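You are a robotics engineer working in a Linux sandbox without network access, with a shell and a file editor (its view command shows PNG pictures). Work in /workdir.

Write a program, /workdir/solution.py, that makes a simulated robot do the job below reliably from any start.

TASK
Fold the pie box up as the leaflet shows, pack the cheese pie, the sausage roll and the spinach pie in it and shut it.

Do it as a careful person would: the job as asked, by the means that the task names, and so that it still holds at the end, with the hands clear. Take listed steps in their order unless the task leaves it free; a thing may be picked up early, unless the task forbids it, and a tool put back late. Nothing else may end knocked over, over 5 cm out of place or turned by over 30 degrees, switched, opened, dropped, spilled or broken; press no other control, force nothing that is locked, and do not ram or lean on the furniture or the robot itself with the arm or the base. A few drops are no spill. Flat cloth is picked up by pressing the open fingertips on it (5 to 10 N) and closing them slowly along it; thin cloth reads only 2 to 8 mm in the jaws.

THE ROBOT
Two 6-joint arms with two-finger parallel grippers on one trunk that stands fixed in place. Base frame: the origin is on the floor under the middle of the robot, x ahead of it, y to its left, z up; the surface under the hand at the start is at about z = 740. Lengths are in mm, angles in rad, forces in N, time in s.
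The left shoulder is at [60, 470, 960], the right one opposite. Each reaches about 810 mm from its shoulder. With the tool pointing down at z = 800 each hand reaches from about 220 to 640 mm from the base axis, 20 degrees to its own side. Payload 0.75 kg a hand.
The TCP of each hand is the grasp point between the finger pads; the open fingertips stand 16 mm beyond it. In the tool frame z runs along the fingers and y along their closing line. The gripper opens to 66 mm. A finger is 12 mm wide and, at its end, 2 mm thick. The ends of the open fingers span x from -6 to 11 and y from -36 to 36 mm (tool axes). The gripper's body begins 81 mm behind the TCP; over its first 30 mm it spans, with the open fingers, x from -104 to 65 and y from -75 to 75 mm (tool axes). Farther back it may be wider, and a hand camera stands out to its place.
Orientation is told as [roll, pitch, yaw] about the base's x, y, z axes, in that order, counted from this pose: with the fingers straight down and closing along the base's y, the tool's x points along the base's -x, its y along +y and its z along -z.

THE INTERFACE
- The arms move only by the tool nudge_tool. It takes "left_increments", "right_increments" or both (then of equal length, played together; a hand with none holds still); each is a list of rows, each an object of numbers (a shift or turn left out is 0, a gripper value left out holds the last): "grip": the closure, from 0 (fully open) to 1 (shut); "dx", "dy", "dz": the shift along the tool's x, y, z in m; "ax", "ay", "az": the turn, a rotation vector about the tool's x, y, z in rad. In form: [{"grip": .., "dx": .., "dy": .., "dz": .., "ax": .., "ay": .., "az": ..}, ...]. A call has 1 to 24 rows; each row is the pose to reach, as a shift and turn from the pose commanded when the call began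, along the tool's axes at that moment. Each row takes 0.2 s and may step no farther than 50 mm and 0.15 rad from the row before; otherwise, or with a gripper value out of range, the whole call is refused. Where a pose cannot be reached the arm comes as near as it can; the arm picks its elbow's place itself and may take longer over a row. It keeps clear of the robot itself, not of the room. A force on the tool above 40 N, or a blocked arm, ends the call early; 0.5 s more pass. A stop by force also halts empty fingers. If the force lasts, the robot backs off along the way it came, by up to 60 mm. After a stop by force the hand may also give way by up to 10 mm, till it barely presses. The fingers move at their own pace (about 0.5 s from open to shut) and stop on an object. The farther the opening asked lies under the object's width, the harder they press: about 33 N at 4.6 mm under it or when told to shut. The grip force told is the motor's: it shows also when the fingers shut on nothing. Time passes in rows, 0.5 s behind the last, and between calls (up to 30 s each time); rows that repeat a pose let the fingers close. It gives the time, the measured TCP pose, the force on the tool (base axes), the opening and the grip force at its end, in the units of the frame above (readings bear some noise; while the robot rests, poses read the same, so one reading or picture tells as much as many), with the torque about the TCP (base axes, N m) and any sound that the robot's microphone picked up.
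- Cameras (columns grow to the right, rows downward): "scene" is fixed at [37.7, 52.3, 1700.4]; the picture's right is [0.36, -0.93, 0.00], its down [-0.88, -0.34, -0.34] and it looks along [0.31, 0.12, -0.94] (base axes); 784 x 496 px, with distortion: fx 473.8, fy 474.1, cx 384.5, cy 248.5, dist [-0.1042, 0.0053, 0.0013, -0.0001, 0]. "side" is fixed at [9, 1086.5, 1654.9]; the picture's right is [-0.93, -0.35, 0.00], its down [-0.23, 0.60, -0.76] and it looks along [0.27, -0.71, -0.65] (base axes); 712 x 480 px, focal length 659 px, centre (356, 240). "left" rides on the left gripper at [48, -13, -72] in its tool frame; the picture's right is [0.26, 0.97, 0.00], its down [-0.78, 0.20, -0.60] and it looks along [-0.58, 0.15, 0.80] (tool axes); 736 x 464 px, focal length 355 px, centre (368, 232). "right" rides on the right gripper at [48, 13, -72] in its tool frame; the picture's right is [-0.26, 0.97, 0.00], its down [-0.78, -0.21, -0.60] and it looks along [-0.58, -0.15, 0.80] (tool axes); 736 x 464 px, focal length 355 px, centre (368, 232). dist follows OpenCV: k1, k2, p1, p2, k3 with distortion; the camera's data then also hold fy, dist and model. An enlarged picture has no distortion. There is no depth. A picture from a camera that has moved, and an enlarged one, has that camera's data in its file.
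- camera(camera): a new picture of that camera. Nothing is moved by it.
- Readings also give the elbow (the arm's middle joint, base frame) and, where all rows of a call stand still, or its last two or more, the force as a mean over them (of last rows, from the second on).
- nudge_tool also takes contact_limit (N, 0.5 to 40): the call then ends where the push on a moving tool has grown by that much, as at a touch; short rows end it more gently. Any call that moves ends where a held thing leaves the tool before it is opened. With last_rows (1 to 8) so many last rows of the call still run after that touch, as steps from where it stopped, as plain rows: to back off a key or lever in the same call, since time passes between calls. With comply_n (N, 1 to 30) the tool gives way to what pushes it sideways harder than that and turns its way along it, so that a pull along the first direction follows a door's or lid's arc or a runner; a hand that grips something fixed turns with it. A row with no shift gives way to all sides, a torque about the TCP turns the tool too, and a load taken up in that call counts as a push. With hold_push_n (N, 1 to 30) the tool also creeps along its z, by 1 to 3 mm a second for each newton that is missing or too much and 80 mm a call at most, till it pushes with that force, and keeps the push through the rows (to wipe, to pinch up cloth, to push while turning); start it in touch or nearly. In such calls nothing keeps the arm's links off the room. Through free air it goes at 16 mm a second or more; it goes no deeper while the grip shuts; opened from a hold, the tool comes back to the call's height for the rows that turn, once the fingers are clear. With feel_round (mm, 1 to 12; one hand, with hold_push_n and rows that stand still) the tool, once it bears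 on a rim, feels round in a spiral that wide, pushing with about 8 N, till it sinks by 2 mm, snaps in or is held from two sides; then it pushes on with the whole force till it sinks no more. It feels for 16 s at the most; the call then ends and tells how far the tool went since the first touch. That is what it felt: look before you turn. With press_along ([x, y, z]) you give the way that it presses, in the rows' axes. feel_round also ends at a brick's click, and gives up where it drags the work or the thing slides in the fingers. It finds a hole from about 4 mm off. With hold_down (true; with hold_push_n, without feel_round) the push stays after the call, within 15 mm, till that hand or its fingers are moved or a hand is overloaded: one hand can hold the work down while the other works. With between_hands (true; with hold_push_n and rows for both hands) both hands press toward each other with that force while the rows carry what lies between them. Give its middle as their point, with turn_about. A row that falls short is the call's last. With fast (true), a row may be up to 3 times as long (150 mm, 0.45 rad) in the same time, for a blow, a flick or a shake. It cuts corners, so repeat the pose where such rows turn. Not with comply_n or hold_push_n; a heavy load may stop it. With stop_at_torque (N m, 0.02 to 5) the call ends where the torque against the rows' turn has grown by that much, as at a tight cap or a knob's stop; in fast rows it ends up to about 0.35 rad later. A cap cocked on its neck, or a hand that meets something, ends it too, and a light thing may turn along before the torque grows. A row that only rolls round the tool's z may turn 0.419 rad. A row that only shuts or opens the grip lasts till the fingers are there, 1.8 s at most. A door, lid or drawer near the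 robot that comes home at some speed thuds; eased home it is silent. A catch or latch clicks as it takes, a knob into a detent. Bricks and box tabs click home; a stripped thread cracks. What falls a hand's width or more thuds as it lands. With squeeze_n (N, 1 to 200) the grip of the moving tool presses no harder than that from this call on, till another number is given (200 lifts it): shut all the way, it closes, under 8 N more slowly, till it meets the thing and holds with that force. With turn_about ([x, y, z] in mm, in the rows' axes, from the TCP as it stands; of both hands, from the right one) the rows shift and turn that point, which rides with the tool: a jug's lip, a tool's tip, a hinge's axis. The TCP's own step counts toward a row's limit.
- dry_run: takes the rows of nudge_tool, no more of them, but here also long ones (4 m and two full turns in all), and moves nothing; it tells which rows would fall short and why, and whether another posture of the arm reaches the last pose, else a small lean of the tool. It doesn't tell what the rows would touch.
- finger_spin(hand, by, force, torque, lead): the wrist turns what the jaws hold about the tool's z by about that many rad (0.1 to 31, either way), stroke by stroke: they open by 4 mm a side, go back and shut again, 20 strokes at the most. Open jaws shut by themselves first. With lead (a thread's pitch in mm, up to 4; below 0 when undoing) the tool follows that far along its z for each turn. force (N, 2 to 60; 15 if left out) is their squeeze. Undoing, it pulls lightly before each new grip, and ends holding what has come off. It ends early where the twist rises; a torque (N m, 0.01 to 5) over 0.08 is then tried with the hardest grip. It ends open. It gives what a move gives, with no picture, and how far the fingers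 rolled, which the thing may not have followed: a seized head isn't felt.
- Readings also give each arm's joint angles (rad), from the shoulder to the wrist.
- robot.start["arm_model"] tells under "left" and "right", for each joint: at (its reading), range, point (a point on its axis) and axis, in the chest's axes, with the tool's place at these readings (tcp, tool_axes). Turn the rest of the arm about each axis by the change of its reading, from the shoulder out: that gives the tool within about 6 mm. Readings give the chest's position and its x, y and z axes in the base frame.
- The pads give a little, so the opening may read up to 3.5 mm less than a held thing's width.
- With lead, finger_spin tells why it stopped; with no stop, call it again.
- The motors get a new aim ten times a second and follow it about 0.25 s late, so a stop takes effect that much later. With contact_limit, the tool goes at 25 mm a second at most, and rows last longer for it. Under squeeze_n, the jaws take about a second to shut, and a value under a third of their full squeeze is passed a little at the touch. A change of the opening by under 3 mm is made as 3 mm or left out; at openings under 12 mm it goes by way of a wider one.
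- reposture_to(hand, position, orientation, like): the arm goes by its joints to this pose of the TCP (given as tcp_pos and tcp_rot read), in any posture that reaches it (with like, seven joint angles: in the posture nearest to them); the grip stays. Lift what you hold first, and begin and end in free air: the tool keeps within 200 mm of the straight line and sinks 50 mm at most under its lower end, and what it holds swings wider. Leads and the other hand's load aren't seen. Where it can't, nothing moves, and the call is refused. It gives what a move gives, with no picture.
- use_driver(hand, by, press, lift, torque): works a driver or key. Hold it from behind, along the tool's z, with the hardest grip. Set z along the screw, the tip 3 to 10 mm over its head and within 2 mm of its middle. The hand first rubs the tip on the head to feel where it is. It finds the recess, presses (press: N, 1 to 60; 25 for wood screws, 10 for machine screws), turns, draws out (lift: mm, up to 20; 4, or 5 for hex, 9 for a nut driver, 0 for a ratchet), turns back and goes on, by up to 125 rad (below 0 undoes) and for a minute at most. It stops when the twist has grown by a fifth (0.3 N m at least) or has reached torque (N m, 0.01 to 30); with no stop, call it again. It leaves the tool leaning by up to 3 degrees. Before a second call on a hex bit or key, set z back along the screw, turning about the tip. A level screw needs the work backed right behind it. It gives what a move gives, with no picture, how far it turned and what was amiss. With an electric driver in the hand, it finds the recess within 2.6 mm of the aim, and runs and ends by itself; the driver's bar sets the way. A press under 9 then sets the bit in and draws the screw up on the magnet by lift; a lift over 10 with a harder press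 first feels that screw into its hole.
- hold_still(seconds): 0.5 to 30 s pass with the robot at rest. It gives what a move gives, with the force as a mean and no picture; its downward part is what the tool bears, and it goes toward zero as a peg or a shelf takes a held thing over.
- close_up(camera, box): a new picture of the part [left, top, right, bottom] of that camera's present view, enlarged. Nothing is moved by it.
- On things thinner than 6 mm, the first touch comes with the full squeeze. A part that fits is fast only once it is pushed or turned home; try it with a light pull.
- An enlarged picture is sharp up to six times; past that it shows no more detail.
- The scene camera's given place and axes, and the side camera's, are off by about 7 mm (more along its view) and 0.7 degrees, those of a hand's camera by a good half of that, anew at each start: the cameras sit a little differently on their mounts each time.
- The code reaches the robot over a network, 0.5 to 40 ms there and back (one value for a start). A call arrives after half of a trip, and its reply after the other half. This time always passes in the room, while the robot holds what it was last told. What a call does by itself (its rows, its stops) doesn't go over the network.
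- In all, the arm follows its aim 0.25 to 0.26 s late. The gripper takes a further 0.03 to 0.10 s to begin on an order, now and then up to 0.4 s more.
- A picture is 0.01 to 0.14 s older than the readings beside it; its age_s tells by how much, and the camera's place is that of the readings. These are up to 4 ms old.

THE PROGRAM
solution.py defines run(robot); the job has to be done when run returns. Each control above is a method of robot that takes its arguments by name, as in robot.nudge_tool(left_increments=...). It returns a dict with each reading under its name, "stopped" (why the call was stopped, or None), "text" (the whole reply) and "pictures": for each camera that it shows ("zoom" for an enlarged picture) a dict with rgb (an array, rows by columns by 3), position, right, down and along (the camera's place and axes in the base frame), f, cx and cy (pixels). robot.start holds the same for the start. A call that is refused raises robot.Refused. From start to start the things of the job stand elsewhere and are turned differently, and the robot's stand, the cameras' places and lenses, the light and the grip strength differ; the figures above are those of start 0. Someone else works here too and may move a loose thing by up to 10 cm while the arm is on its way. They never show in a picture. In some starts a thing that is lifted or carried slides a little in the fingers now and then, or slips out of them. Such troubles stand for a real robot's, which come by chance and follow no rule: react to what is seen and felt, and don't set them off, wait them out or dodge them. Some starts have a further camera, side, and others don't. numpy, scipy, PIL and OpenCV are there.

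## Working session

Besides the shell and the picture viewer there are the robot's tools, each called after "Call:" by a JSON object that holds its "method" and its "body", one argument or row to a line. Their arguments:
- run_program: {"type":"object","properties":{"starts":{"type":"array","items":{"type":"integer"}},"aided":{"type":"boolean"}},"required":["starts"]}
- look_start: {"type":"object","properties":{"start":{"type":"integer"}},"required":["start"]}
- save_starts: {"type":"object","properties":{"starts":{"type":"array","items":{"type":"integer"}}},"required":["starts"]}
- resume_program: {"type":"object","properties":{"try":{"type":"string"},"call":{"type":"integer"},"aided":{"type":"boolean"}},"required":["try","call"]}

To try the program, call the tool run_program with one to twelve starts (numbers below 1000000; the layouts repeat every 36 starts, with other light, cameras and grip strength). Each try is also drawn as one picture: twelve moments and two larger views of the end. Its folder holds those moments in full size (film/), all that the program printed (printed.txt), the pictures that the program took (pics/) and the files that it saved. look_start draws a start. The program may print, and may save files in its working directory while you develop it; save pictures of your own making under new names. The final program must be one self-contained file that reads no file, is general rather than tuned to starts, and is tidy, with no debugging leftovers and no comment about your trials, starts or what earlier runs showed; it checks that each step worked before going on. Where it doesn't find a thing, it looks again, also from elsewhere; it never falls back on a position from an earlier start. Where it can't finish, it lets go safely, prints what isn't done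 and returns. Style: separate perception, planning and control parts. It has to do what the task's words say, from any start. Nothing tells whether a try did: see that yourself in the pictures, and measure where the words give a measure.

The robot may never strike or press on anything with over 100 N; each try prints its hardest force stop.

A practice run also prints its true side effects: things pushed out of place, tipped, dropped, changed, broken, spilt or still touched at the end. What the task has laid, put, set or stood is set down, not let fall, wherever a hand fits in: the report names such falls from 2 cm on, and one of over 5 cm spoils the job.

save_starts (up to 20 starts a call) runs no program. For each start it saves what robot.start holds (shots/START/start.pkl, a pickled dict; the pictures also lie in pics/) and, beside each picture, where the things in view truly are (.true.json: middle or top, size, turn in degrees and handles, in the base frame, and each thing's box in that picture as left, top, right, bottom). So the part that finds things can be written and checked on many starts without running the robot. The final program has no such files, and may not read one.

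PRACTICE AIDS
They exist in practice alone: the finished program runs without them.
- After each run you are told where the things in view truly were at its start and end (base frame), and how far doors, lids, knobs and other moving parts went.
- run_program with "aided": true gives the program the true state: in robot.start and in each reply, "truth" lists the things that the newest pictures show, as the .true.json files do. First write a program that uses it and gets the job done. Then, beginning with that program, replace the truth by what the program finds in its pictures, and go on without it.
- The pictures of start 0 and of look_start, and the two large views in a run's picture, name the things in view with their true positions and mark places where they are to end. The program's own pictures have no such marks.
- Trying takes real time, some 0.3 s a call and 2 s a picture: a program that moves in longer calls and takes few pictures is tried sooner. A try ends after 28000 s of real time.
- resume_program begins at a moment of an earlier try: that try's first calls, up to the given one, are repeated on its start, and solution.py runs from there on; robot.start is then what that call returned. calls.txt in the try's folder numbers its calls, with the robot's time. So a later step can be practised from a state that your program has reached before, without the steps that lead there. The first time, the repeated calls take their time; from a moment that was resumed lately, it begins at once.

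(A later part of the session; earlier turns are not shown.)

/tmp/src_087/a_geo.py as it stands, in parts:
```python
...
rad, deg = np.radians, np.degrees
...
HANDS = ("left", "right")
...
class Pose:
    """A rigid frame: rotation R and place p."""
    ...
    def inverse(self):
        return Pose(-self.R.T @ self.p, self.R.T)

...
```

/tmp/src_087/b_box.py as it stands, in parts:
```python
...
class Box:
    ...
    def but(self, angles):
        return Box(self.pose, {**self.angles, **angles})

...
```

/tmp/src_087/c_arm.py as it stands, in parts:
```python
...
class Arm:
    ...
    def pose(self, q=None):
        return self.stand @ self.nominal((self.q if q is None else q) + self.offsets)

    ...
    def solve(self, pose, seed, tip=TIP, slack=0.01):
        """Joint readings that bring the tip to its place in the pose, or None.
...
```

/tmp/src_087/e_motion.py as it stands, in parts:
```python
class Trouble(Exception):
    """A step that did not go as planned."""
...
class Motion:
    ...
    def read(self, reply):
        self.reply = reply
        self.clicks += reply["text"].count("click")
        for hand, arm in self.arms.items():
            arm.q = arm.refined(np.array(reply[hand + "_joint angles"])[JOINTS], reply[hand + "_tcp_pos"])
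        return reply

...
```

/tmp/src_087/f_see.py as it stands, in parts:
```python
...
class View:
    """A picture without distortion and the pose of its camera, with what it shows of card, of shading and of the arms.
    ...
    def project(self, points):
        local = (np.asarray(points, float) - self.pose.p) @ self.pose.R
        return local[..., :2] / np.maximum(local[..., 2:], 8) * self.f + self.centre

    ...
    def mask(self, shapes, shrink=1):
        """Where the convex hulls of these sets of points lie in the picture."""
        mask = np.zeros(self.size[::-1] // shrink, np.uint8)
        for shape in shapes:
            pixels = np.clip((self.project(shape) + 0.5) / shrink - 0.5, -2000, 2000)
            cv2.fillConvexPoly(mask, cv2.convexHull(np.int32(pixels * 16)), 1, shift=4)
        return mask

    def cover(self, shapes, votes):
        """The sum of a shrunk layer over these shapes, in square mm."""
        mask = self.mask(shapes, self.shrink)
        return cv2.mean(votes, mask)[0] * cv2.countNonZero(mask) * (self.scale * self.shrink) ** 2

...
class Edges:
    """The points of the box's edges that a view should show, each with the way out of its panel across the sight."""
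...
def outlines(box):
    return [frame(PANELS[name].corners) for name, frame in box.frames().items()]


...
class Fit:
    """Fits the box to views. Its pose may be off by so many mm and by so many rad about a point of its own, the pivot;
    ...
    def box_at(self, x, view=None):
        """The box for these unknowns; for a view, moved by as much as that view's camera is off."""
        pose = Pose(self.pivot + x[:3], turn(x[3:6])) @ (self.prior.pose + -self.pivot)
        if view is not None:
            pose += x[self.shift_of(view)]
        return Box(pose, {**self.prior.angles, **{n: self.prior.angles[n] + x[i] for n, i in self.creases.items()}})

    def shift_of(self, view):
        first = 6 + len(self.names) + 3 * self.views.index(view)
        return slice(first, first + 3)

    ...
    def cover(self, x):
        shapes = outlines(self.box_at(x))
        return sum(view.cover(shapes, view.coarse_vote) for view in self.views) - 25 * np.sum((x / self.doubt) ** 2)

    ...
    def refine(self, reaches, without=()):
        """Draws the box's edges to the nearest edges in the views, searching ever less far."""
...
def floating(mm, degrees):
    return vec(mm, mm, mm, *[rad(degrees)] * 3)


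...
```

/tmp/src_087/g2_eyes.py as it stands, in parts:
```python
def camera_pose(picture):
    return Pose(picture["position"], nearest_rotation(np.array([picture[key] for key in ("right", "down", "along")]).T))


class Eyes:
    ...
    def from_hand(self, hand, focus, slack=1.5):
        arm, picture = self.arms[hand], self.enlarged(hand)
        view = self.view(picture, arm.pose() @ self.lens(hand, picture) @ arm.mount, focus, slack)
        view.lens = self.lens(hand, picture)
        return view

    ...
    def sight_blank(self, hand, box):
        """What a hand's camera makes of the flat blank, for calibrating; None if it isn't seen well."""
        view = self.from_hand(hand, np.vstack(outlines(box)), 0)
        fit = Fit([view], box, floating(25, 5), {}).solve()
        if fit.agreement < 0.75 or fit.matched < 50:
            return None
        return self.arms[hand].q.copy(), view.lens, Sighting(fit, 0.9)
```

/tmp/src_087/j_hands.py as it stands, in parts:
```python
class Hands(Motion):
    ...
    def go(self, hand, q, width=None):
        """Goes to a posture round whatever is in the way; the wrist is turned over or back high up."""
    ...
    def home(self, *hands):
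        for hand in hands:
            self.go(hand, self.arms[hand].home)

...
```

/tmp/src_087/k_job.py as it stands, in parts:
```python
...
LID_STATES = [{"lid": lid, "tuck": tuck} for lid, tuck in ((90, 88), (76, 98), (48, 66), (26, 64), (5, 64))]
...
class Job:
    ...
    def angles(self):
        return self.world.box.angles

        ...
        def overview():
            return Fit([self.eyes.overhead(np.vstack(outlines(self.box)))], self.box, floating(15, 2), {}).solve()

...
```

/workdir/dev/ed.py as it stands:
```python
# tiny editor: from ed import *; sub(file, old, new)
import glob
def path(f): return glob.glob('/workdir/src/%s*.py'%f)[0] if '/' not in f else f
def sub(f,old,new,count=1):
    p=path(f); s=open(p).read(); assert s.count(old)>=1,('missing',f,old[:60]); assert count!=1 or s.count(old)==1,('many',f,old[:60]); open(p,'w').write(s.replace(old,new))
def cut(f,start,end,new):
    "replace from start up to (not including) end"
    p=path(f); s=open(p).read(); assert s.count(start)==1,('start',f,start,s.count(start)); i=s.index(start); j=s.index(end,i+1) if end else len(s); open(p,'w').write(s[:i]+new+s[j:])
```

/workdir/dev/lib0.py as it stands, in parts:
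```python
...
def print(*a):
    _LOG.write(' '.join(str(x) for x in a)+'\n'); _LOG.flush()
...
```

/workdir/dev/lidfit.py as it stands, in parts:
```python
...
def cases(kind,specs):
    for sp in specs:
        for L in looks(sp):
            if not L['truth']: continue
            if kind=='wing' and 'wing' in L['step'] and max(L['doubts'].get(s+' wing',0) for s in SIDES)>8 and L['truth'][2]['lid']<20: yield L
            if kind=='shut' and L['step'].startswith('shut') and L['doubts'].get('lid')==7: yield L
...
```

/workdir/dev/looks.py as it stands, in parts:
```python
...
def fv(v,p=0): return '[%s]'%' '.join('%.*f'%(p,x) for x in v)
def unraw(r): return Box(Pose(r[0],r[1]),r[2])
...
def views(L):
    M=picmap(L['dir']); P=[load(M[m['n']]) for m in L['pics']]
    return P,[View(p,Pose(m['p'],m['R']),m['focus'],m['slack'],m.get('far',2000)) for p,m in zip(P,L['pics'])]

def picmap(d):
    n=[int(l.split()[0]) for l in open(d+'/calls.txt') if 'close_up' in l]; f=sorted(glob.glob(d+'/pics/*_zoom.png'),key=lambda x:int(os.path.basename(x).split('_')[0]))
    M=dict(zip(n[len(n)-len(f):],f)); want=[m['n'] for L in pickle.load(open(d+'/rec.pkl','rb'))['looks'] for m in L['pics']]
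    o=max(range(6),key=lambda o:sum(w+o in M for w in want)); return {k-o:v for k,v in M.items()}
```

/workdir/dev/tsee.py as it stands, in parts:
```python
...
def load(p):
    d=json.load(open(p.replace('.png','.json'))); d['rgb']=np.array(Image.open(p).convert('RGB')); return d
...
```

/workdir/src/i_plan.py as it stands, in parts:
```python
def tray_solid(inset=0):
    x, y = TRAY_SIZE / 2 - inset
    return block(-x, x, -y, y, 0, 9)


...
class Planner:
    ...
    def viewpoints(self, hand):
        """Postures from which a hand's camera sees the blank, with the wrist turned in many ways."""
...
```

```bash
cd /workdir; python3 - <<'E'
import sys; sys.path.insert(0,'dev')
from ed import sub
sub('g2_', '''    def sight_blank(self, hand, box):
        """What a hand's camera makes of the flat blank, for calibrating; None if it isn't seen well."""
        view = self.from_hand(hand, np.vstack(outlines(box)), 0)
        fit = Fit([view], box, floating(25, 5), {}).solve()
''', '''    def sight_blank(self, hand):
        """What a hand's camera makes of the flat blank, for calibrating; None if it isn't seen well."""
        box, tray = self.world.box, self.world.tray
        view = self.from_hand(hand, np.vstack(outlines(box)), 0)
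        fit = Fit([view], box, floating(25, 5), {}).solve()
        if tray is not None:
            view.hidden |= view.mask([(fit.box.pose @ box.pose.inverse() @ tray)(tray_solid(-15).points)])
        fit.refine((12, 9, 7, 5, 4, 3, 2.5, 2, 2))
''')
sub('k_', '''        before, sightings = overview(), {}
        for hand in HANDS:
            sightings[hand] = []
            for q in self.planner.viewpoints(hand):
                self.hands.go(hand, q)
                sightings[hand] += filter(None, [self.eyes.sight_blank(hand, self.box)])
            self.hands.home(hand)
            if len(sightings[hand]) < 3:
                raise Trouble(f"the {hand} hand's camera does not see the blank well")
        fit = overview()
''', '''        before = overview()
        sightings = {hand: self.sightings(hand) for hand in HANDS}
        fit = overview()
''')
sub('k_', '''    def creases(self):''', '''    def sightings(self, hand):
        """What a hand's camera makes of the blank from a round of postures, and from further rounds if too few are of use."""
        found = []
        for swing in (0, -20, 20):
            for q in self.planner.viewpoints(hand, swing):
                self.hands.go(hand, q)
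                found += filter(None, [self.eyes.sight_blank(hand)])
            if len(found) >= 3:
                self.hands.home(hand)
                return found
        raise Trouble(f"the {hand} hand's camera does not see the blank well")

    def creases(self):''')
sub('i_', '''    def viewpoints(self, hand):
        """Postures from which a hand's camera sees the blank, with the wrist turned in many ways."""''', '''    def viewpoints(self, hand, swing):
        """Postures from which a hand's camera sees the blank, with the wrist turned in many ways; swing turns them all."""''')
sub('i_', "deg(np.arctan2(inward[1], inward[0])) + aside, tilt, spin).R", "deg(np.arctan2(inward[1], inward[0])) + aside + swing, tilt, spin).R")
E
grep -n "TRAY_SIZE *=" src/*.py; grep -n "sight_blank\|viewpoints" dev/fake2.py dev/hook.py fk; tail -45 runs/088_start122/calls.txt | tr '\n' ';'; ls runs/088_start122/pics | tail -30
```

```text
src/g_find.py:3:TRAY_SIZE = vec(140, 280)
dev/fake2.py:47:            n=len(list(s.planner.viewpoints(h)))
518 890.7 s close_up;519 892.7 s nudge_tool;520 893.6 s nudge_tool;521 895.5 s nudge_tool;522 906.0 s hold_still;523 907.8 s nudge_tool;524 908.5 s reposture_to;525 911.6 s nudge_tool;526 915.9 s nudge_tool;527 926.4 s hold_still;528 926.4 s close_up;529 926.4 s close_up;530 931.9 s nudge_tool;531 935.0 s nudge_tool;532 935.0 s close_up;533 935.1 s close_up;534 937.1 s nudge_tool;535 938.0 s nudge_tool;536 940.0 s nudge_tool;537 950.5 s hold_still;538 952.2 s nudge_tool;539 952.9 s reposture_to;540 956.3 s nudge_tool;541 960.3 s nudge_tool;542 970.8 s hold_still;543 970.8 s close_up;544 970.9 s close_up;545 976.6 s nudge_tool;546 979.8 s nudge_tool;547 979.8 s close_up;548 979.8 s close_up;549 981.8 s nudge_tool;550 982.7 s nudge_tool;551 984.6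 s nudge_tool;552 995.1 s hold_still;553 996.8 s nudge_tool;554 997.5 s reposture_to;555 1000.7 s nudge_tool;556 1004.8 s nudge_tool;557 1015.3 s hold_still;558 1015.3 s close_up;559 1015.4 s close_up;560 1018.0 s nudge_tool;561 1019.2 s nudge_tool;562 1023.1 s nudge_tool;541_zoom.json
541_zoom.png
564_zoom.json
564_zoom.png
565_zoom.json
565_zoom.png
568_zoom.json
568_zoom.png
569_zoom.json
569_zoom.png
579_zoom.json
579_zoom.png
580_zoom.json
580_zoom.png
584_zoom.json
584_zoom.png
585_zoom.json
585_zoom.png
595_zoom.json
595_zoom.png
596_zoom.json
596_zoom.png
599_zoom.json
599_zoom.png
600_zoom.json
600_zoom.png
611_zoom.json
611_zoom.png
612_zoom.json
612_zoom.png
```

```bash
cd /workdir; python3 - <<'E'
from PIL import Image
names=['564','565','568','569','611','612']
ims=[Image.open(f'runs/088_start122/pics/{n}_zoom.png').convert('RGB') for n in names]
W,H=640,404
out=Image.new('RGB',(W*2,H*3))
for i,im in enumerate(ims): out.paste(im.resize((W,H)),((i%2)*W,(i//2)*H))
out.save('/tmp/m.png')
E
cat dev/lidfit.py; sed -i 's/s.planner.viewpoints(h)/s.planner.viewpoints(h,0)/' dev/fake2.py
```

```text
# offline refit of wing / shut looks:  python3 dev/lidfit.py wing|shut RUNS...
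import sys,time
exec(open('/workdir/dev/looks.py').read())
_k=open('/workdir/src/k_job.py').read(); exec(_k[_k.index('LID_STATES'):_k.index('class Hold')])
def leaf(d):
    S=pickle.load(open(d+'/rec.pkl','rb'))['states']; w=pickle.loads(S[max(S)])[0]['leaflet']; return Pose(w['p'],w['R'])
def cases(kind,specs):
    for sp in specs:
        for L in looks(sp):
            if not L['truth']: continue
            if kind=='wing' and 'wing' in L['step'] and max(L['doubts'].get(s+' wing',0) for s in SIDES)>8 and L['truth'][2]['lid']<20: yield L
            if kind=='shut' and L['step'].startswith('shut') and L['doubts'].get('lid')==7: yield L
def refit(L,kind):
    P=[load(picmap(L['dir'])[m['n']]) for m in L['pics']]
    V=[View(p,Pose(m['p'],m['R']),m['focus'],m['slack'],*([leaf(L['dir']).p[0]] if View.__init__.__code__.co_argcount>5 else [])) for p,m in zip(P,L['pics'])]
    V=V[-len({round(m['p'][0]) for m in L['pics']}):]
    b=unraw(L['prior']); G=[b.but(g) for g in LID_STATES] if kind=='shut' else [b]
    fits=[Fit(V,g,L['pose_doubt'],L['doubts'],L['pivot']).solve() for g in G]
    return max(fits,key=lambda f:f.cover(f.x)),P,V
if __name__=='__main__':
    kind=sys.argv[1]
    for L in cases(kind,sys.argv[2:]):
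        f,P,V=refit(L,kind); t=unraw(L['truth']); d=t.pose.inverse()@f.box.pose
        N=['left wing','right wing'] if kind=='wing' else ['back','lid','tuck']
        print(L['dir'][-11:].strip('/s'),L['n'],'v%d ag%.2f/%d'%(len(V),f.agreement,f.matched),fv(d.p),' '.join('%s %.0f%+.0f'%(SH[n],t.angles[n],f.box.angles[n]-t.angles[n]) for n in N if t.angles[n]>10),flush=True)
```

View /tmp/m.png

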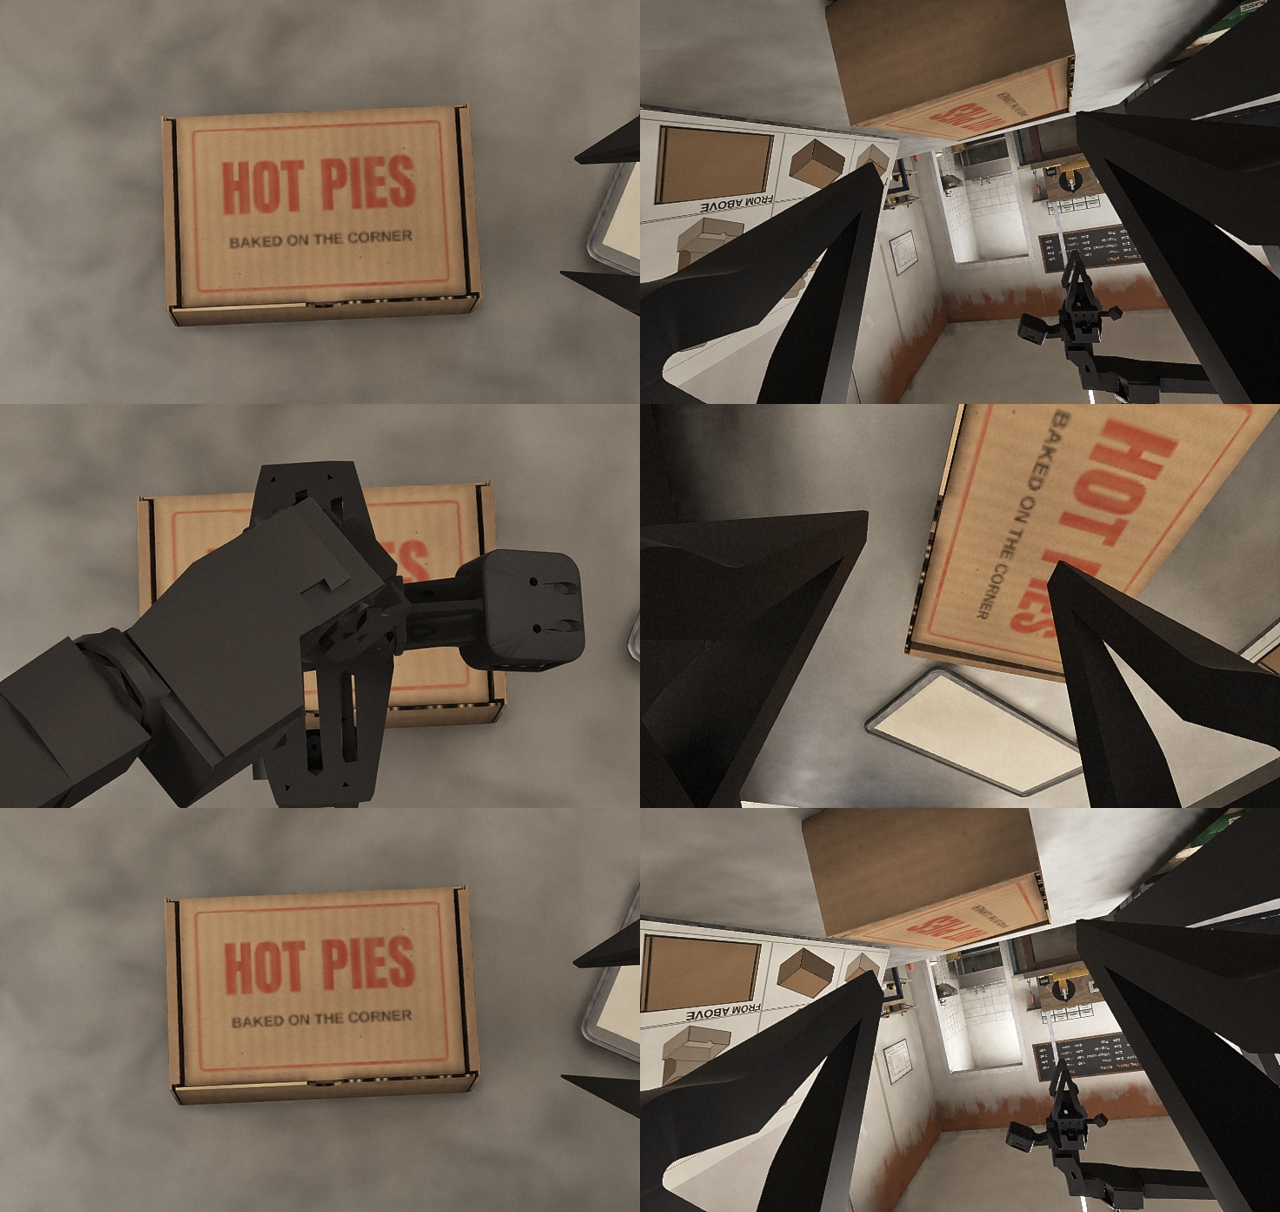

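```bash
cd /workdir; ./mk
```

```text
(no output)
```

Call:
{"method": "run_program", "body": {
  "starts": [122,64,66],
  "aided": true
}}

```text
start 122: the program ran to its end; ended at 883 s after 516 calls; force stops 0; side effects: none; picture: runs/089_start122/film.png
truly, at the start (base frame, mm): pie box middle [307.0, 180.0, 741.0], turned -98.0 degrees; cheese pie middle [378.0, -101.0, 754.0], turned -114.0 degrees; pie box inside top [311.0, 179.0, 742.0], turned -98.0 degrees; sausage roll middle [459.0, -136.0, 755.0], turned -114.0 degrees; spinach pie middle [540.0, -172.0, 754.0], turned -114.0 degrees; pie box left back ear middle [411.0, 281.0, 741.0], turned to 0.0 degrees (shut 90.0, open 0.0); pie box back wall middle [397.0, 167.0, 741.0], turned to -0.0 degrees (shut 90.0, open 0.0); pie box left outer wall middle [324.0, 302.0, 741.0], turned to -0.0 degrees (shut 90.0, open 0.0); pie box left lid wing middle [502.0, 261.0, 741.0], turned to 0.0 degrees (shut 90.0, open 0.0); pie box lid middle [486.0, 155.0, 741.0], turned to -0.0 degrees (shut 90.0, open 0.0); pie box left wall top middle [329.0, 336.0, 741.0], turned to 0.0 degrees (shut 90.0, open 0.0); pie box left inner wall middle [333.0, 369.0, 741.0], turned to 0.0 degrees (shut 90.0, open 0.0); pie box right back ear middle [380.0, 54.0, 741.0], turned to 0.0 degrees (shut 90.0, open 0.0); pie box left front ear middle [235.0, 305.0, 741.0], turned to -0.0 degrees (shut 90.0, open 0.0); pie box front wall middle [218.0, 192.0, 741.0], turned to 0.0 degrees (shut 90.0, open 0.0); pie box right inner wall middle [282.0, -10.0, 741.0], turned to 0.0 degrees (shut 90.0, open 0.0)
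truly, at the end (base frame, mm): pie box middle [378.0, 149.0, 741.0], turned -87.0 degrees; cheese pie middle [366.0, 185.0, 752.0], turned 2.0 degrees; pie box inside top [382.0, 149.0, 742.0], turned -87.0 degrees; sausage roll middle [416.0, 117.0, 753.0], turned 90.0 degrees; spinach pie middle [369.0, 111.0, 752.0], turned -20.0 degrees; dehumidifier fan middle [480.0, -590.0, 910.0], turned to -0.0 degrees (shut 0.0, open 360.0); pie box left wall top middle [374.0, 237.0, 805.0], turned to 87.8 degrees (shut 90.0, open 0.0); pie box left outer wall middle [374.0, 240.0, 773.0], turned to 89.6 degrees (shut 90.0, open 0.0); pie box left front ear middle [341.0, 236.0, 772.0], turned to 89.5 degrees (shut 90.0, open 0.0); pie box left lid wing middle [374.0, 231.0, 779.0], turned to 90.2 degrees (shut 90.0, open 0.0); pie box left inner wall middle [374.0, 235.0, 774.0], turned to 91.5 degrees (shut 90.0, open 0.0); pie box left back ear middle [406.0, 239.0, 771.0], turned to 89.5 degrees (shut 90.0, open 0.0); pie box lid middle [378.0, 149.0, 803.0], turned to 91.3 degrees (shut 90.0, open 0.0); pie box front wall middle [319.0, 146.0, 773.0], turned to 89.4 degrees (shut 90.0, open 0.0); pie box tuck flap middle [321.0, 146.0, 772.0], turned to 88.3 degrees (shut 90.0, open 0.0); pie box back wall middle [436.0, 152.0, 773.0], turned to 90.7 degrees (shut 90.0, open 0.0)
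truly, parts that move: pie box left back ear turns from 90 (shut) to 0 (open) degrees: 0 at the start, -22.1 to 154.3 on the way, 89.5 at the end; pie box back wall turns from 90 (shut) to 0 (open) degrees: -0 at the start, -0 to 146.4 on the way, 90.7 at the end; pie box left outer wall turns from 90 (shut) to 0 (open) degrees: -0 at the start, -0.3 to 90.4 on the way, 89.6 at the end; pie box left lid wing turns from 90 (shut) to 0 (open) degrees: 0 at the start, 0 to 152.6 on the way, 90.2 at the end; pie box lid turns from 90 (shut) to 0 (open) degrees: -0 at the start, -2.1 to 91.3 on the way, 91.3 at the end; pie box left wall top turns from 90 (shut) to 0 (open) degrees: 0 at the start, -0.3 to 103.2 on the way, 87.8 at the end; pie box left inner wall turns from 90 (shut) to 0 (open) degrees: 0 at the start, 0 to 107 on the way, 91.5 at the end; pie box right back ear turns from 90 (shut) to 0 (open) degrees: 0 at the start, -4.5 to 160.4 on the way, 89.5 at the end
The box is folded, packed and shut.

start 64: the program ran to its end; ended at 915 s after 534 calls; force stops 0; side effects: none; picture: runs/089_start64/film.png
truly, at the start (base frame, mm): pie box middle [362.0, 155.0, 741.0], turned -93.0 degrees; cheese pie middle [340.0, -106.0, 756.0], turned -104.0 degrees; pie box inside top [365.0, 155.0, 742.0], turned -93.0 degrees; sausage roll middle [426.0, -127.0, 756.0], turned -104.0 degrees; spinach pie middle [511.0, -148.0, 755.0], turned -104.0 degrees; pastry tray middle [426.0, -127.0, 745.0], turned -104.0 degrees; pie box right inner wall middle [352.0, -36.0, 741.0], turned to -0.1 degrees (shut 90.0, open 0.0); pie box right wall top middle [354.0, -2.0, 741.0], turned to -0.1 degrees (shut 90.0, open 0.0); pie box front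 wall middle [271.0, 160.0, 741.0], turned to 0.0 degrees (shut 90.0, open 0.0); pie box right outer wall middle [355.0, 32.0, 741.0], turned to 0.1 degrees (shut 90.0, open 0.0); pie box right front ear middle [267.0, 45.0, 741.0], turned to 0.0 degrees (shut 90.0, open 0.0); pie box left front ear middle [278.0, 274.0, 741.0], turned to -0.0 degrees (shut 90.0, open 0.0); pie box left outer wall middle [368.0, 278.0, 741.0], turned to -0.0 degrees (shut 90.0, open 0.0); pie box back wall middle [452.0, 151.0, 741.0], turned to 0.0 degrees (shut 90.0, open 0.0); pie box right back ear middle [445.0, 37.0, 741.0], turned to 0.0 degrees (shut 90.0, open 0.0); pie box left wall top middle [369.0, 312.0, 741.0], turned to 0.0 degrees (shut 90.0, open 0.0)
truly, at the end (base frame, mm): pie box middle [379.0, 152.0, 741.0], turned -85.0 degrees; cheese pie middle [360.0, 188.0, 752.0], turned 4.0 degrees; pie box inside top [383.0, 153.0, 742.0], turned -85.0 degrees; sausage roll middle [419.0, 130.0, 753.0], turned 93.0 degrees; spinach pie middle [365.0, 114.0, 752.0], turned 48.0 degrees; dehumidifier fan middle [530.0, -590.0, 910.0], turned to -0.0 degrees (shut 0.0, open 360.0); pie box left wall top middle [371.0, 241.0, 805.0], turned to 87.9 degrees (shut 90.0, open 0.0); pie box left outer wall middle [370.0, 243.0, 773.0], turned to 89.6 degrees (shut 90.0, open 0.0); pie box left lid wing middle [371.0, 233.0, 779.0], turned to 93.3 degrees (shut 90.0, open 0.0); pie box left front ear middle [338.0, 238.0, 772.0], turned to 89.5 degrees (shut 90.0, open 0.0); pie box left inner wall middle [371.0, 238.0, 774.0], turned to 91.5 degrees (shut 90.0, open 0.0); pie box left back ear middle [403.0, 244.0, 771.0], turned to 89.5 degrees (shut 90.0, open 0.0); dehumidifier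 switch middle [401.0, -770.0, 915.0], turned to -0.0 degrees (shut 0.0, open 56.0); pie box lid middle [379.0, 152.0, 803.0], turned to 91.5 degrees (shut 90.0, open 0.0); pie box front wall middle [320.0, 147.0, 773.0], turned to 89.4 degrees (shut 90.0, open 0.0); pie box tuck flap middle [322.0, 147.0, 772.0], turned to 88.1 degrees (shut 90.0, open 0.0)
truly, parts that move: pie box right inner wall turns from 90 (shut) to 0 (open) degrees: -0.1 at the start, -0.1 to 103.7 on the way, 90.5 at the end; pie box right wall top turns from 90 (shut) to 0 (open) degrees: -0.1 at the start, -0.1 to 103.1 on the way, 88.8 at the end; pie box front wall turns from 90 (shut) to 0 (open) degrees: 0 at the start, 0 to 143.2 on the way, 89.4 at the end; pie box right outer wall turns from 90 (shut) to 0 (open) degrees: 0.1 at the start, -2.4 to 90.4 on the way, 89.6 at the end; pie box right front ear turns from 90 (shut) to 0 (open) degrees: 0 at the start, -6.4 to 154.2 on the way, 89.5 at the end; pie box left front ear turns from 90 (shut) to 0 (open) degrees: -0 at the start, -27.4 to 154.5 on the way, 89.5 at the end; pie box left outer wall turns from 90 (shut) to 0 (open) degrees: -0 at the start, -0.3 to 90.4 on the way, 89.6 at the end; pie box back wall turns from 90 (shut) to 0 (open) degrees: 0 at the start, 0 to 147.1 on the way, 90.6 at the end
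The box is folded, packed and shut.

start 66: the program ran to its end; ended at 918 s after 538 calls; force stops 0; side effects: none; picture: runs/089_start66/film.png
truly, at the start (base frame, mm): pie box middle [332.0, 174.0, 741.0], turned -122.0 degrees; cheese pie middle [291.0, -273.0, 754.0], turned -74.0 degrees; pie box inside top [336.0, 172.0, 742.0], turned -122.0 degrees; sausage roll middle [376.0, -249.0, 755.0], turned -74.0 degrees; spinach pie middle [460.0, -224.0, 754.0], turned -74.0 degrees; pastry tray middle [376.0, -249.0, 744.0], turned -74.0 degrees; pie box right outer wall middle [267.0, 70.0, 741.0], turned to -0.0 degrees (shut 90.0, open 0.0); pie box right wall top middle [249.0, 41.0, 741.0], turned to 0.0 degrees (shut 90.0, open 0.0); pie box right back ear middle [347.0, 30.0, 741.0], turned to 0.0 degrees (shut 90.0, open 0.0); pie box right inner wall middle [231.0, 12.0, 741.0], turned to 0.0 degrees (shut 90.0, open 0.0); pie box right front ear middle [196.0, 124.0, 741.0], turned to -0.0 degrees (shut 90.0, open 0.0); pie box right lid wing middle [429.0, -13.0, 741.0], turned to 0.0 degrees (shut 90.0, open 0.0); pie box back wall middle [409.0, 126.0, 741.0], turned to -0.0 degrees (shut 90.0, open 0.0); pie box front wall middle [256.0, 222.0, 741.0], turned to 0.0 degrees (shut 90.0, open 0.0); pie box lid middle [485.0, 79.0, 741.0], turned to -0.0 degrees (shut 90.0, open 0.0); pie box left outer wall middle [397.0, 278.0, 741.0], turned to -0.0 degrees (shut 90.0, open 0.0)
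truly, at the end (base frame, mm): pie box middle [379.0, 147.0, 741.0], turned -85.0 degrees; cheese pie middle [365.0, 184.0, 752.0], turned 4.0 degrees; pie box inside top [383.0, 148.0, 742.0], turned -85.0 degrees; sausage roll middle [422.0, 118.0, 753.0], turned 95.0 degrees; spinach pie middle [369.0, 110.0, 752.0], turned 84.0 degrees; dehumidifier fan middle [480.0, -690.0, 910.0], turned to -0.0 degrees (shut 0.0, open 360.0); pie box left wall top middle [372.0, 236.0, 805.0], turned to 88.4 degrees (shut 90.0, open 0.0); pie box left outer wall middle [372.0, 238.0, 773.0], turned to 89.6 degrees (shut 90.0, open 0.0); pie box left lid wing middle [373.0, 229.0, 779.0], turned to 90.5 degrees (shut 90.0, open 0.0); pie box left front ear middle [340.0, 233.0, 772.0], turned to 89.5 degrees (shut 90.0, open 0.0); pie box left inner wall middle [373.0, 233.0, 774.0], turned to 90.9 degrees (shut 90.0, open 0.0); pie box left back ear middle [404.0, 238.0, 771.0], turned to 89.5 degrees (shut 90.0, open 0.0); pastry tray middle [376.0, -249.0, 744.0], turned -74.0 degrees; pie box lid middle [380.0, 147.0, 803.0], turned to 91.4 degrees (shut 90.0, open 0.0); pie box front wall middle [321.0, 143.0, 773.0], turned to 89.4 degrees (shut 90.0, open 0.0); pie box tuck flap middle [323.0, 143.0, 772.0], turned to 88.1 degrees (shut 90.0, open 0.0)
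truly, parts that move: pie box right outer wall turns from 90 (shut) to 0 (open) degrees: -0 at the start, -2.4 to 90.4 on the way, 89.6 at the end; pie box right wall top turns from 90 (shut) to 0 (open) degrees: 0 at the start, -0.5 to 102.7 on the way, 89.8 at the end; pie box right back ear turns from 90 (shut) to 0 (open) degrees: 0 at the start, -19.1 to 154.6 on the way, 89.5 at the end; pie box right inner wall turns from 90 (shut) to 0 (open) degrees: 0 at the start, -0.6 to 103.8 on the way, 89.5 at the end; pie box right front ear turns from 90 (shut) to 0 (open) degrees: -0 at the start, -6.4 to 152.8 on the way, 89.5 at the end; pie box right lid wing turns from 90 (shut) to 0 (open) degrees: 0 at the start, 0 to 155.6 on the way, 92.3 at the end; pie box back wall turns from 90 (shut) to 0 (open) degrees: -0 at the start, -0 to 147.2 on the way, 90.6 at the end; pie box front wall turns from 90 (shut) to 0 (open) degrees: 0 at the start, 0 to 143.7 on the way, 89.4 at the end
Could not pack the spinach pie: it has been moved
The box is folded, packed and shut.
```

```bash
cd /workdir; python3 dev/lidfit.py shut 89 87 85 2>&1 | tail -30; grep -A3 "== shut" runs/089_start122/log.txt | head; tail -8 runs/089_start122/log.txt | cut -c1-200; ./lg 89:66 | grep -n "!!\|look" | head -40
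```

```text
89_start122 513 v2 ag0.99/431 [-8 -3 0] BW 91+0 LID 91-4 TK 88-0
089_start64 531 v2 ag0.99/471 [0 -1 0] BW 91+1 LID 92-3 TK 88-0
089_start66 535 v2 ag0.99/418 [-5 -3 0] BW 91+0 LID 91-3 TK 88-0
87_start110 534 v2 ag0.98/456 [-2 -1 0] BW 91+0 LID 92-3 TK 88-1
87_start111 571 v2 ag0.99/467 [1 -2 0] BW 91+1 LID 92-3 TK 88-0
87_start116 515 v2 ag0.99/438 [-2 2 0] BW 91+0 LID 92-3 TK 88-0
87_start121 547 v2 ag0.99/443 [-2 -3 0] BW 91+0 LID 91-3 TK 88-0
087_start73 503 v2 ag0.98/467 [1 4 0] BW 91+1 LID 91-3 TK 89-1
087_start76 527 v2 ag0.99/438 [-0 2 0] BW 91+0 LID 90-1 TK 90-3
087_start77 525 v2 ag0.99/462 [-1 -4 0] BW 91+0 LID 91-3 TK 88-1
087_start78 540 v2 ag0.99/420 [-0 5 0] BW 91+1 LID 91-3 TK 88-1
087_start79 511 v2 ag0.99/473 [-5 3 0] BW 91+1 LID 91-3 TK 88-1
087_start82 517 v2 ag0.98/432 [5 6 0] BW 91+1 LID 91-3 TK 88-1
087_start83 527 v2 ag0.98/555 [-5 -4 0] BW 91+0 LID 92-3 TK 88+1
087_start84 533 v2 ag0.98/396 [3 6 0] BW 91+1 LID 92-3 TK 88-1
85_start108 550 v2 ag0.98/450 [-1 -4 0] BW 91+0 LID 91-3 TK 88-1
85_start117 605 v2 ag0.99/498 [-3 -4 0] BW 91+0 LID 92-2 TK 88-1
85_start129 560 v2 ag0.99/422 [-2 -7 0] BW 91-0 LID 91-2 TK 88-0
085_start56 523 v2 ag0.98/439 [-3 -2 0] BW 91+1 LID 92-3 TK 88-1
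085_start58 501 v2 ag0.99/430 [-4 6 0] BW 91+0 LID 91-3 TK 88-0
085_start62 552 v2 ag0.98/462 [-1 -2 0] BW 91+0 LID 91-3 TK 88-0
085_start93 592 v2 ag0.98/457 [-2 -8 0] BW 91+1 LID 91-3 TK 88-1
085_start96 598 v2 ag0.99/462 [5 2 -0] BW 91+0 LID 92-3 TK 88-1
== shut the lid  #487 t815 cpu52 box(389,149,-87) FW=90 BW=90 TK=66 LW=90 RW=91 ch[-37 -11 12]/89/0 sa[33 41 13]/0/0 sp[37 -12 12]/68/0
  look #491 v2 ag0.98/398 0.3s d[-7 -3 0] r[0 0 1] 
    #493 t828 l[-18 39 179] w60 F[4 5 0] box(389,149,-87) FW=90 BW=91 LID=8 TK=78 LW=90 RW=91 
    #494 t830 l[-18 11 159] w60 F[4 5 0] box(389,149,-87) FW=90 BW=91 LID=14 TK=97 LW=90 RW=91 
    #500 t838 l[-15 -23 87] w37 F[-0 -2 5] box(377,148,-87) FW=90 BW=91 LID=64 TK=132 LW=90 RW=91 
    #501 t840 l[-15 -32 87] w51 F[-3 -3 2] box(378,149,-87) FW=90 BW=91 LID=66 TK=105 LW=90 RW=91 
    #502 t841 l[-15 -39 83] w63 F[-2 -1 1] box(378,149,-87) FW=90 BW=91 LID=71 TK=103 LW=90 RW=91 
    #503 t842 l[-14 -42 78] w63 F[-3 -1 2] box(378,149,-87) FW=90 BW=91 LID=81 TK=98 LW=90 RW=91 
    #504 t842 l[-14 -43 69] w62 F[-4 -4 4] box(378,149,-87) FW=89 BW=91 LID=91 TK=89 LW=90 RW=91 
    #506 t855 box(378,149,-87) FW=89 BW=91 LID=91 TK=88 LW=90 RW=91 
  look #513 v2 ag0.99/431 1.6s d[-8 -3 0] r[0 0 1] 
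END t882 cpu55 box(378,149,-87) FW=89 BW=91 LID=91 TK=88 LW=90 RW=91 ch[-37 -10 12]/89/0 sa[34 36 13]/-3/0 sp[37 -11 12]/67/0
7:  look #37 v2 ag0.98/462 0.5s d[-2 -6 -0] r[0 0 0] 
8:  look #44 v1 ag0.98/371 0.3s d[-3 -5 0] r[0 0 -0] 
9:  look #51 v2 ag0.96/391 0.6s d[-3 -6 0] r[-0 0 -0] 
10:  look #57 v2 ag0.93/360 0.4s d[-3 -5 -0] r[-0 -0 -0] 
11:  look #66 v2 ag0.92/394 0.8s d[-3 -5 -0] r[-0 0 -0] 
12:  look #73 v2 ag0.99/580 0.6s d[-3 -5 0] r[0 0 -0] 
13:  look #81 v2 ag0.88/432 0.8s d[-3 -5 3] r[-1 -0 1] 
14:  look #92 v1 ag0.98/423 0.6s d[-2 -6 0] r[-0 -0 -0] RBE+14 
16:  look #96 v2 ag0.96/402 0.5s d[-2 -6 -0] r[-0 -0 -0] 
17:  look #103 v2 ag0.96/438 0.5s d[-3 -6 -0] r[-0 -0 0] 
18:  look #111 v3 ag0.98/438 0.6s d[-3 -6 -0] r[-0 -0 0] 
19:  look #118 v3 ag0.99/385 0.7s d[-3 -5 -0] r[-0 -0 0] 
20:  look #128 v3 ag0.98/425 1.0s d[-3 -6 -0] r[0 -0 0] 
21:  look #135 v2 ag0.97/552 0.5s d[-3 -5 -0] r[-0 -0 0] 
22:  look #143 v2 ag0.96/513 0.8s d[-4 -4 1] r[-1 1 1] 
23:  look #153 v1 ag0.99/430 0.8s d[-3 -5 -0] r[-0 -0 0] 
25:  look #156 v2 ag0.96/443 0.3s d[-3 -5 -0] r[-0 -0 0] 
26:  look #162 v2 ag0.99/385 0.5s d[-4 -5 -0] r[0 -1 0] 
27:  look #175 v3 ag0.94/471 1.1s d[-4 -4 1] r[-0 1 -0] 
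29:  look #187 v3 ag0.93/457 1.2s d[-4 -5 0] r[-0 0 -0] 
31:  look #191 v2 ag0.96/390 0.7s d[-4 -3 -0] r[1 -0 0] 
32:  look #205 v3 ag0.92/638 1.2s d[-4 -4 -0] r[-0 -0 0] 
34:  look #209 v2 ag0.98/383 0.4s d[-4 -3 1] r[-0 1 1] 
35:  look #213 v2 ag0.99/463 0.5s d[-4 -3 -0] r[-0 -0 1] 
36:  look #217 v2 ag0.96/374 0.4s d[-4 -3 -0] r[-0 0 0] 
37:  look #226 v2 ag0.98/514 0.4s d[-4 -3 -0] r[0 -0 -0] 
39:  look #230 v2 ag0.99/436 0.4s d[-4 -3 -0] r[-0 -0 -0] 
40:  look #254 v3 ag0.99/336 0.5s d[-5 -3 1] r[-1 0 -0] 
42:  look #260 v2 ag0.98/393 0.4s d[-5 -3 -0] r[-0 -0 -0] 
43:  look #276 v3 ag0.94/451 1.2s d[-5 -3 -0] r[0 -0 0] 
45:  look #288 v3 ag0.95/417 1.0s d[-4 -3 0] r[0 0 -0] 
47:  look #293 v2 ag0.99/402 0.4s d[-4 -2 -1] r[-1 1 0] 
48:  look #307 v3 ag0.96/621 1.2s d[-4 -3 -2] r[-1 1 0] 
50:  look #311 v2 ag0.99/334 0.4s d[-6 -2 -1] r[-1 0 0] 
51:  look #331 v3 ag0.97/297 0.4s d[-6 -2 -0] r[-1 0 0] 
53:  look #338 v2 ag0.93/339 0.3s d[-6 -2 -0] r[-0 0 0] 
54:  look #344 v2 ag0.94/254 0.3s d[-4 4 0] r[-0 0 0] 
55:  look #348 v1 ag0.99/259 0.1s d[-4 4 0] r[-0 0 0] 
58:  look #363 v2 ag0.90/251 0.3s d[-4 4 0] r[-0 0 0] 
59:  look #371 v2 ag0.97/386 0.3s d[-4 4 0] r[0 0 0] 
```

```bash
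cd /workdir; cat > /tmp/t2.py <<'E'
import sys; sys.argv=['x']; __name__='m'
exec(open('/workdir/dev/lidfit.py').read())
import json
L=list(cases('shut',['89:122']))[0]
M=picmap(L['dir']); ref=[load(M[m['n']]) for m in L['pics']]
ims=[]
for a,b in (('564','565'),('579','580'),('595','596'),('611','612')):
    P=[load('/workdir/runs/088_start122/pics/%s_zoom.png'%n) for n in (a,b)]
    V=[View(p,camera_pose(p)@camera_pose(r).inverse()@Pose(m['p'],m['R']),m['focus'],m['slack'],m['far']) for p,r,m in zip(P,ref,L['pics'])]
    bx=unraw(L['prior']); fits=[Fit(V,bx.but(g),L['pose_doubt'],L['doubts'],L['pivot']).solve() for g in LID_STATES]
    print(a,['%.1f/%.1f/%.0f c%.0f'%(f.box.angles['lid'],f.box.angles['back'],f.box.angles['tuck'],f.cover(f.x)) for f in fits])
    f=max(fits,key=lambda f:f.cover(f.x)); im=P[1]['rgb'][...,::-1].copy(); e=Edges(f.box,V[1])
    for px,o in zip(V[1].project(e.points),e.outer): cv2.circle(im,tuple(np.int32(px)),1,(0,255,0) if o else (255,0,0),-1)
    ims.append(cv2.resize(im[:230,150:560],None,fx=1.7,fy=1.7))
cv2.imwrite('/tmp/m.png',np.vstack([np.hstack(ims[:2]),np.hstack(ims[2:])]))
E
python3 /tmp/t2.py; python3 dev/lidfit.py shut 70 71 72 73 74 75 76 77 78 79 80 82 83 84 86 2>&1 | grep -v "LID 9[012]-[123] " | tail -30
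```

```text
564 ['87.7/90.8/88 c37662', '87.7/90.8/98 c37609', '67.6/90.8/94 c37337', '65.2/90.8/94 c36673', '32.7/91.0/54 c28923']
579 ['87.7/90.8/88 c37702', '87.6/90.9/88 c37583', '69.2/90.8/101 c37374', '67.5/90.9/102 c36740', '14.9/90.5/49 c26299']
595 ['87.8/90.7/88 c38044', '87.7/90.7/88 c37946', '72.8/90.9/94 c37471', '71.8/90.9/98 c36835', '14.2/90.8/58 c26756']
611 ['87.7/90.8/88 c37902', '87.6/90.9/88 c37776', '68.4/90.8/101 c37621', '68.5/90.8/94 c36764', '41.0/91.1/74 c32341']
070_start11 512 v2 ag0.99/481 [-4 -4 1] BW 91+1 LID 91-5 TK 88+1
070_start12 521 v2 ag0.96/503 [3 5 2] BW 91+0 LID 90+2 TK 89-4
070_start13 536 v2 ag0.88/532 [-1 -2 1] BW 91+0 LID 91-4 TK 89-2
070_start14 511 v2 ag0.99/597 [-7 -5 2] BW 91+1 LID 90-4 TK 89-1
070_start15 501 v2 ag0.98/453 [-1 1 0] BW 91+1 LID 90-0 TK 89-3
070_start16 502 v2 ag0.95/423 [-1 -3 3] BW 90+0 LID 79-0 TK 98-0
070_start16 513 v2 ag0.96/439 [0 -3 3] BW 89+0 LID 81-0 TK 96+0
071_start16 529 v2 ag0.96/431 [-0 -3 3] BW 90+1 LID 81-0 TK 97+0
071_start16 540 v2 ag0.97/441 [-1 -3 3] BW 89+1 LID 81-0 TK 96+0
072_start16 505 v2 ag0.96/455 [-0 -3 3] BW 91+1 LID 88+2 TK 92-5
073_start1 490 v2 ag0.90/431 [-3 6 0] BW 91+1 LID 91-5 TK 89+1
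073_start1 503 v2 ag0.89/447 [-2 6 0] BW 91+1 LID 91-5 TK 88+1
073_start19 519 v2 ag0.99/497 [9 8 0] BW 91+0 LID 91-6 TK 88+10
073_start19 532 v2 ag0.99/512 [9 8 0] BW 91+0 LID 92-6 TK 88+10
073_start4 499 v2 ag0.98/438 [1 2 0] BW 91+1 LID 90-4 TK 90-0
073_start4 512 v2 ag0.99/448 [1 1 0] BW 91+1 LID 90+1 TK 90-5
073_start6 521 v2 ag0.99/500 [-0 5 0] BW 91+1 LID 92-5 TK 88+9
073_start9 565 v2 ag0.98/487 [-4 -3 0] BW 91+0 LID 91-0 TK 88-3
Traceback (most recent call last):
  File "/workdir/dev/lidfit.py", line 22, in <module>
    for L in cases(kind,sys.argv[2:]):
             ~~~~~^^^^^^^^^^^^^^^^^^^
  File "/workdir/dev/lidfit.py", line 9, in cases
    for L in looks(sp):
             ~~~~~^^^^
  File "<string>", line 12, in looks
FileNotFoundError: [Errno 2] No such file or directory: '/workdir/runs/075_start4/rec.pkl'
```

View /tmp/m.png

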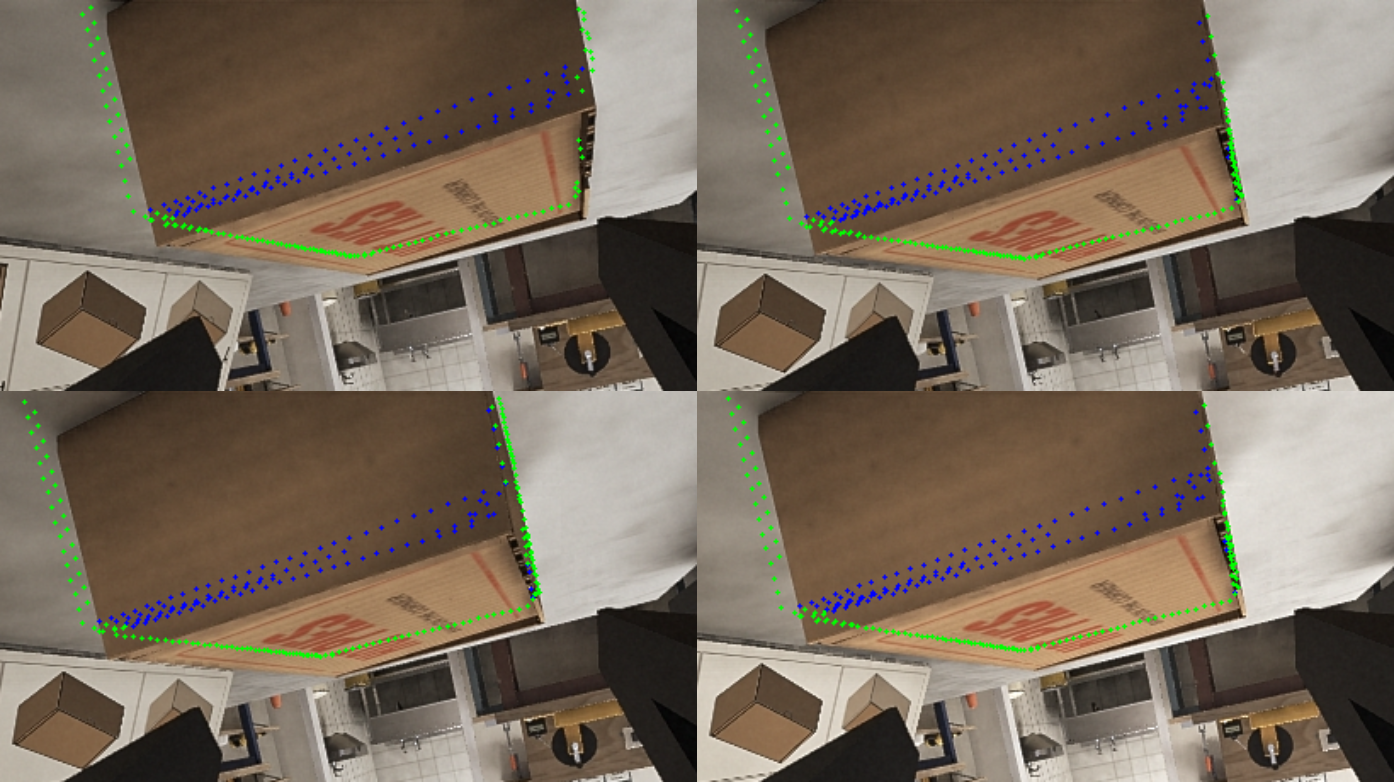

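```bash
cd /workdir; cat > /tmp/t3.py <<'E'
import sys; specs=sys.argv[1:]; sys.argv=['x']; __name__='m'
exec(open('/workdir/dev/lidfit.py').read())
ims=[]
for L in cases('shut',specs):
    P,V=views(L); P,V=P[-2:],V[-2:]; bx=unraw(L['prior']); t=unraw(L['truth']); o=[]
    for slack in (1.5,3,6):
        V[1].slack=slack
        fits=[Fit(V,bx.but(g),L['pose_doubt'],L['doubts'],L['pivot']).solve() for g in LID_STATES]
        f=max(fits,key=lambda f:f.cover(f.x)); o.append('%.1f/%.0f sh%s ag%.2f'%(f.box.angles['lid'],f.box.angles['tuck'],fv(f.x[f.shift_of(V[1])],1),f.agreement))
        if slack!=3 and len(ims)<4:
            im=P[1]['rgb'][...,::-1].copy(); e=Edges(f.box_at(f.x,V[1]),V[1])
            for px,ou in zip(V[1].project(e.points),e.outer): cv2.circle(im,tuple(np.int32(px)),1,(0,255,0) if ou else (255,0,0),-1)
            ims.append(cv2.resize(im[:230,150:560],None,fx=1.7,fy=1.7))
    print(L['dir'][-11:],'%.1f'%t.angles['lid'],' | '.join(o),flush=True)
cv2.imwrite('/tmp/m.png',np.vstack([np.hstack(ims[:2]),np.hstack(ims[2:])]))
E
python3 /tmp/t3.py 89 87
```

```text
89_start122 91.3 87.6/88 sh[-0.2 4.8 7.6] ag0.99 | 87.6/88 sh[-0.3 7.5 7.5] ag0.99 | 87.6/88 sh[-0.3 8.3 7.5] ag0.99
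089_start64 91.5 88.3/88 sh[1.1 1.1 0.3] ag0.99 | 88.3/88 sh[1.3 1.4 0.3] ag0.99 | 88.3/88 sh[1.3 1.5 0.3] ag0.99
089_start66 91.4 88.5/88 sh[-0.5 0.2 1.2] ag0.99 | 88.6/88 sh[-0.7 0.2 1.2] ag0.99 | 88.6/88 sh[-0.7 0.2 1.2] ag0.99
87_start110 91.5 88.4/87 sh[-0.7 1.8 1.2] ag0.98 | 88.4/87 sh[-0.8 2.4 1.2] ag0.98 | 88.4/87 sh[-0.9 2.5 1.2] ag0.98
87_start111 91.5 88.5/88 sh[1.0 2.2 0.8] ag0.99 | 88.5/88 sh[1.2 2.8 0.8] ag0.99 | 88.5/88 sh[1.2 3.1 0.7] ag0.99
87_start116 91.5 88.3/88 sh[-0.9 0.4 0.8] ag0.99 | 88.3/88 sh[-1.1 0.5 0.8] ag0.99 | 88.3/88 sh[-1.1 0.5 0.9] ag0.99
87_start121 91.2 88.1/88 sh[-0.4 -0.0 0.2] ag0.99 | 88.1/88 sh[-0.5 -0.0 0.2] ag0.99 | 88.1/88 sh[-0.5 -0.1 0.2] ag0.99
087_start73 90.6 87.5/88 sh[-0.0 -0.6 -0.5] ag0.98 | 87.6/88 sh[-0.1 -0.8 -0.5] ag0.99 | 87.7/88 sh[-0.0 -1.1 -0.5] ag0.99
087_start76 89.5 88.4/87 sh[-0.6 1.6 1.6] ag0.99 | 88.4/87 sh[-0.7 2.1 1.6] ag0.99 | 88.4/87 sh[-0.7 2.3 1.6] ag0.99
087_start77 91.3 88.6/87 sh[-0.1 0.4 1.5] ag0.99 | 88.6/87 sh[-0.1 0.5 1.6] ag0.99 | 88.6/87 sh[-0.1 0.5 1.6] ag0.99
087_start78 91.3 88.3/88 sh[-0.4 0.8 3.0] ag0.99 | 88.4/88 sh[-0.5 1.0 3.1] ag0.99 | 88.3/88 sh[-0.5 1.0 3.1] ag0.99
087_start79 91.3 87.8/88 sh[1.2 0.1 1.2] ag0.99 | 87.8/88 sh[1.4 0.1 1.2] ag0.99 | 87.8/88 sh[1.5 0.1 1.2] ag0.99
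087_start82 91.2 88.3/88 sh[0.7 0.3 0.8] ag0.98 | 88.3/88 sh[0.8 0.4 0.8] ag0.98 | 88.3/88 sh[0.8 0.5 0.8] ag0.98
087_start83 91.5 88.6/89 sh[-1.0 -1.1 0.0] ag0.98 | 88.9/87 sh[-0.8 -1.0 -0.2] ag0.99 | 88.9/87 sh[-0.9 -1.2 -0.1] ag0.99
087_start84 91.5 88.5/87 sh[0.5 0.2 0.5] ag0.98 | 88.5/87 sh[0.7 0.3 0.5] ag0.98 | 88.5/87 sh[0.7 0.3 0.5] ag0.98
```

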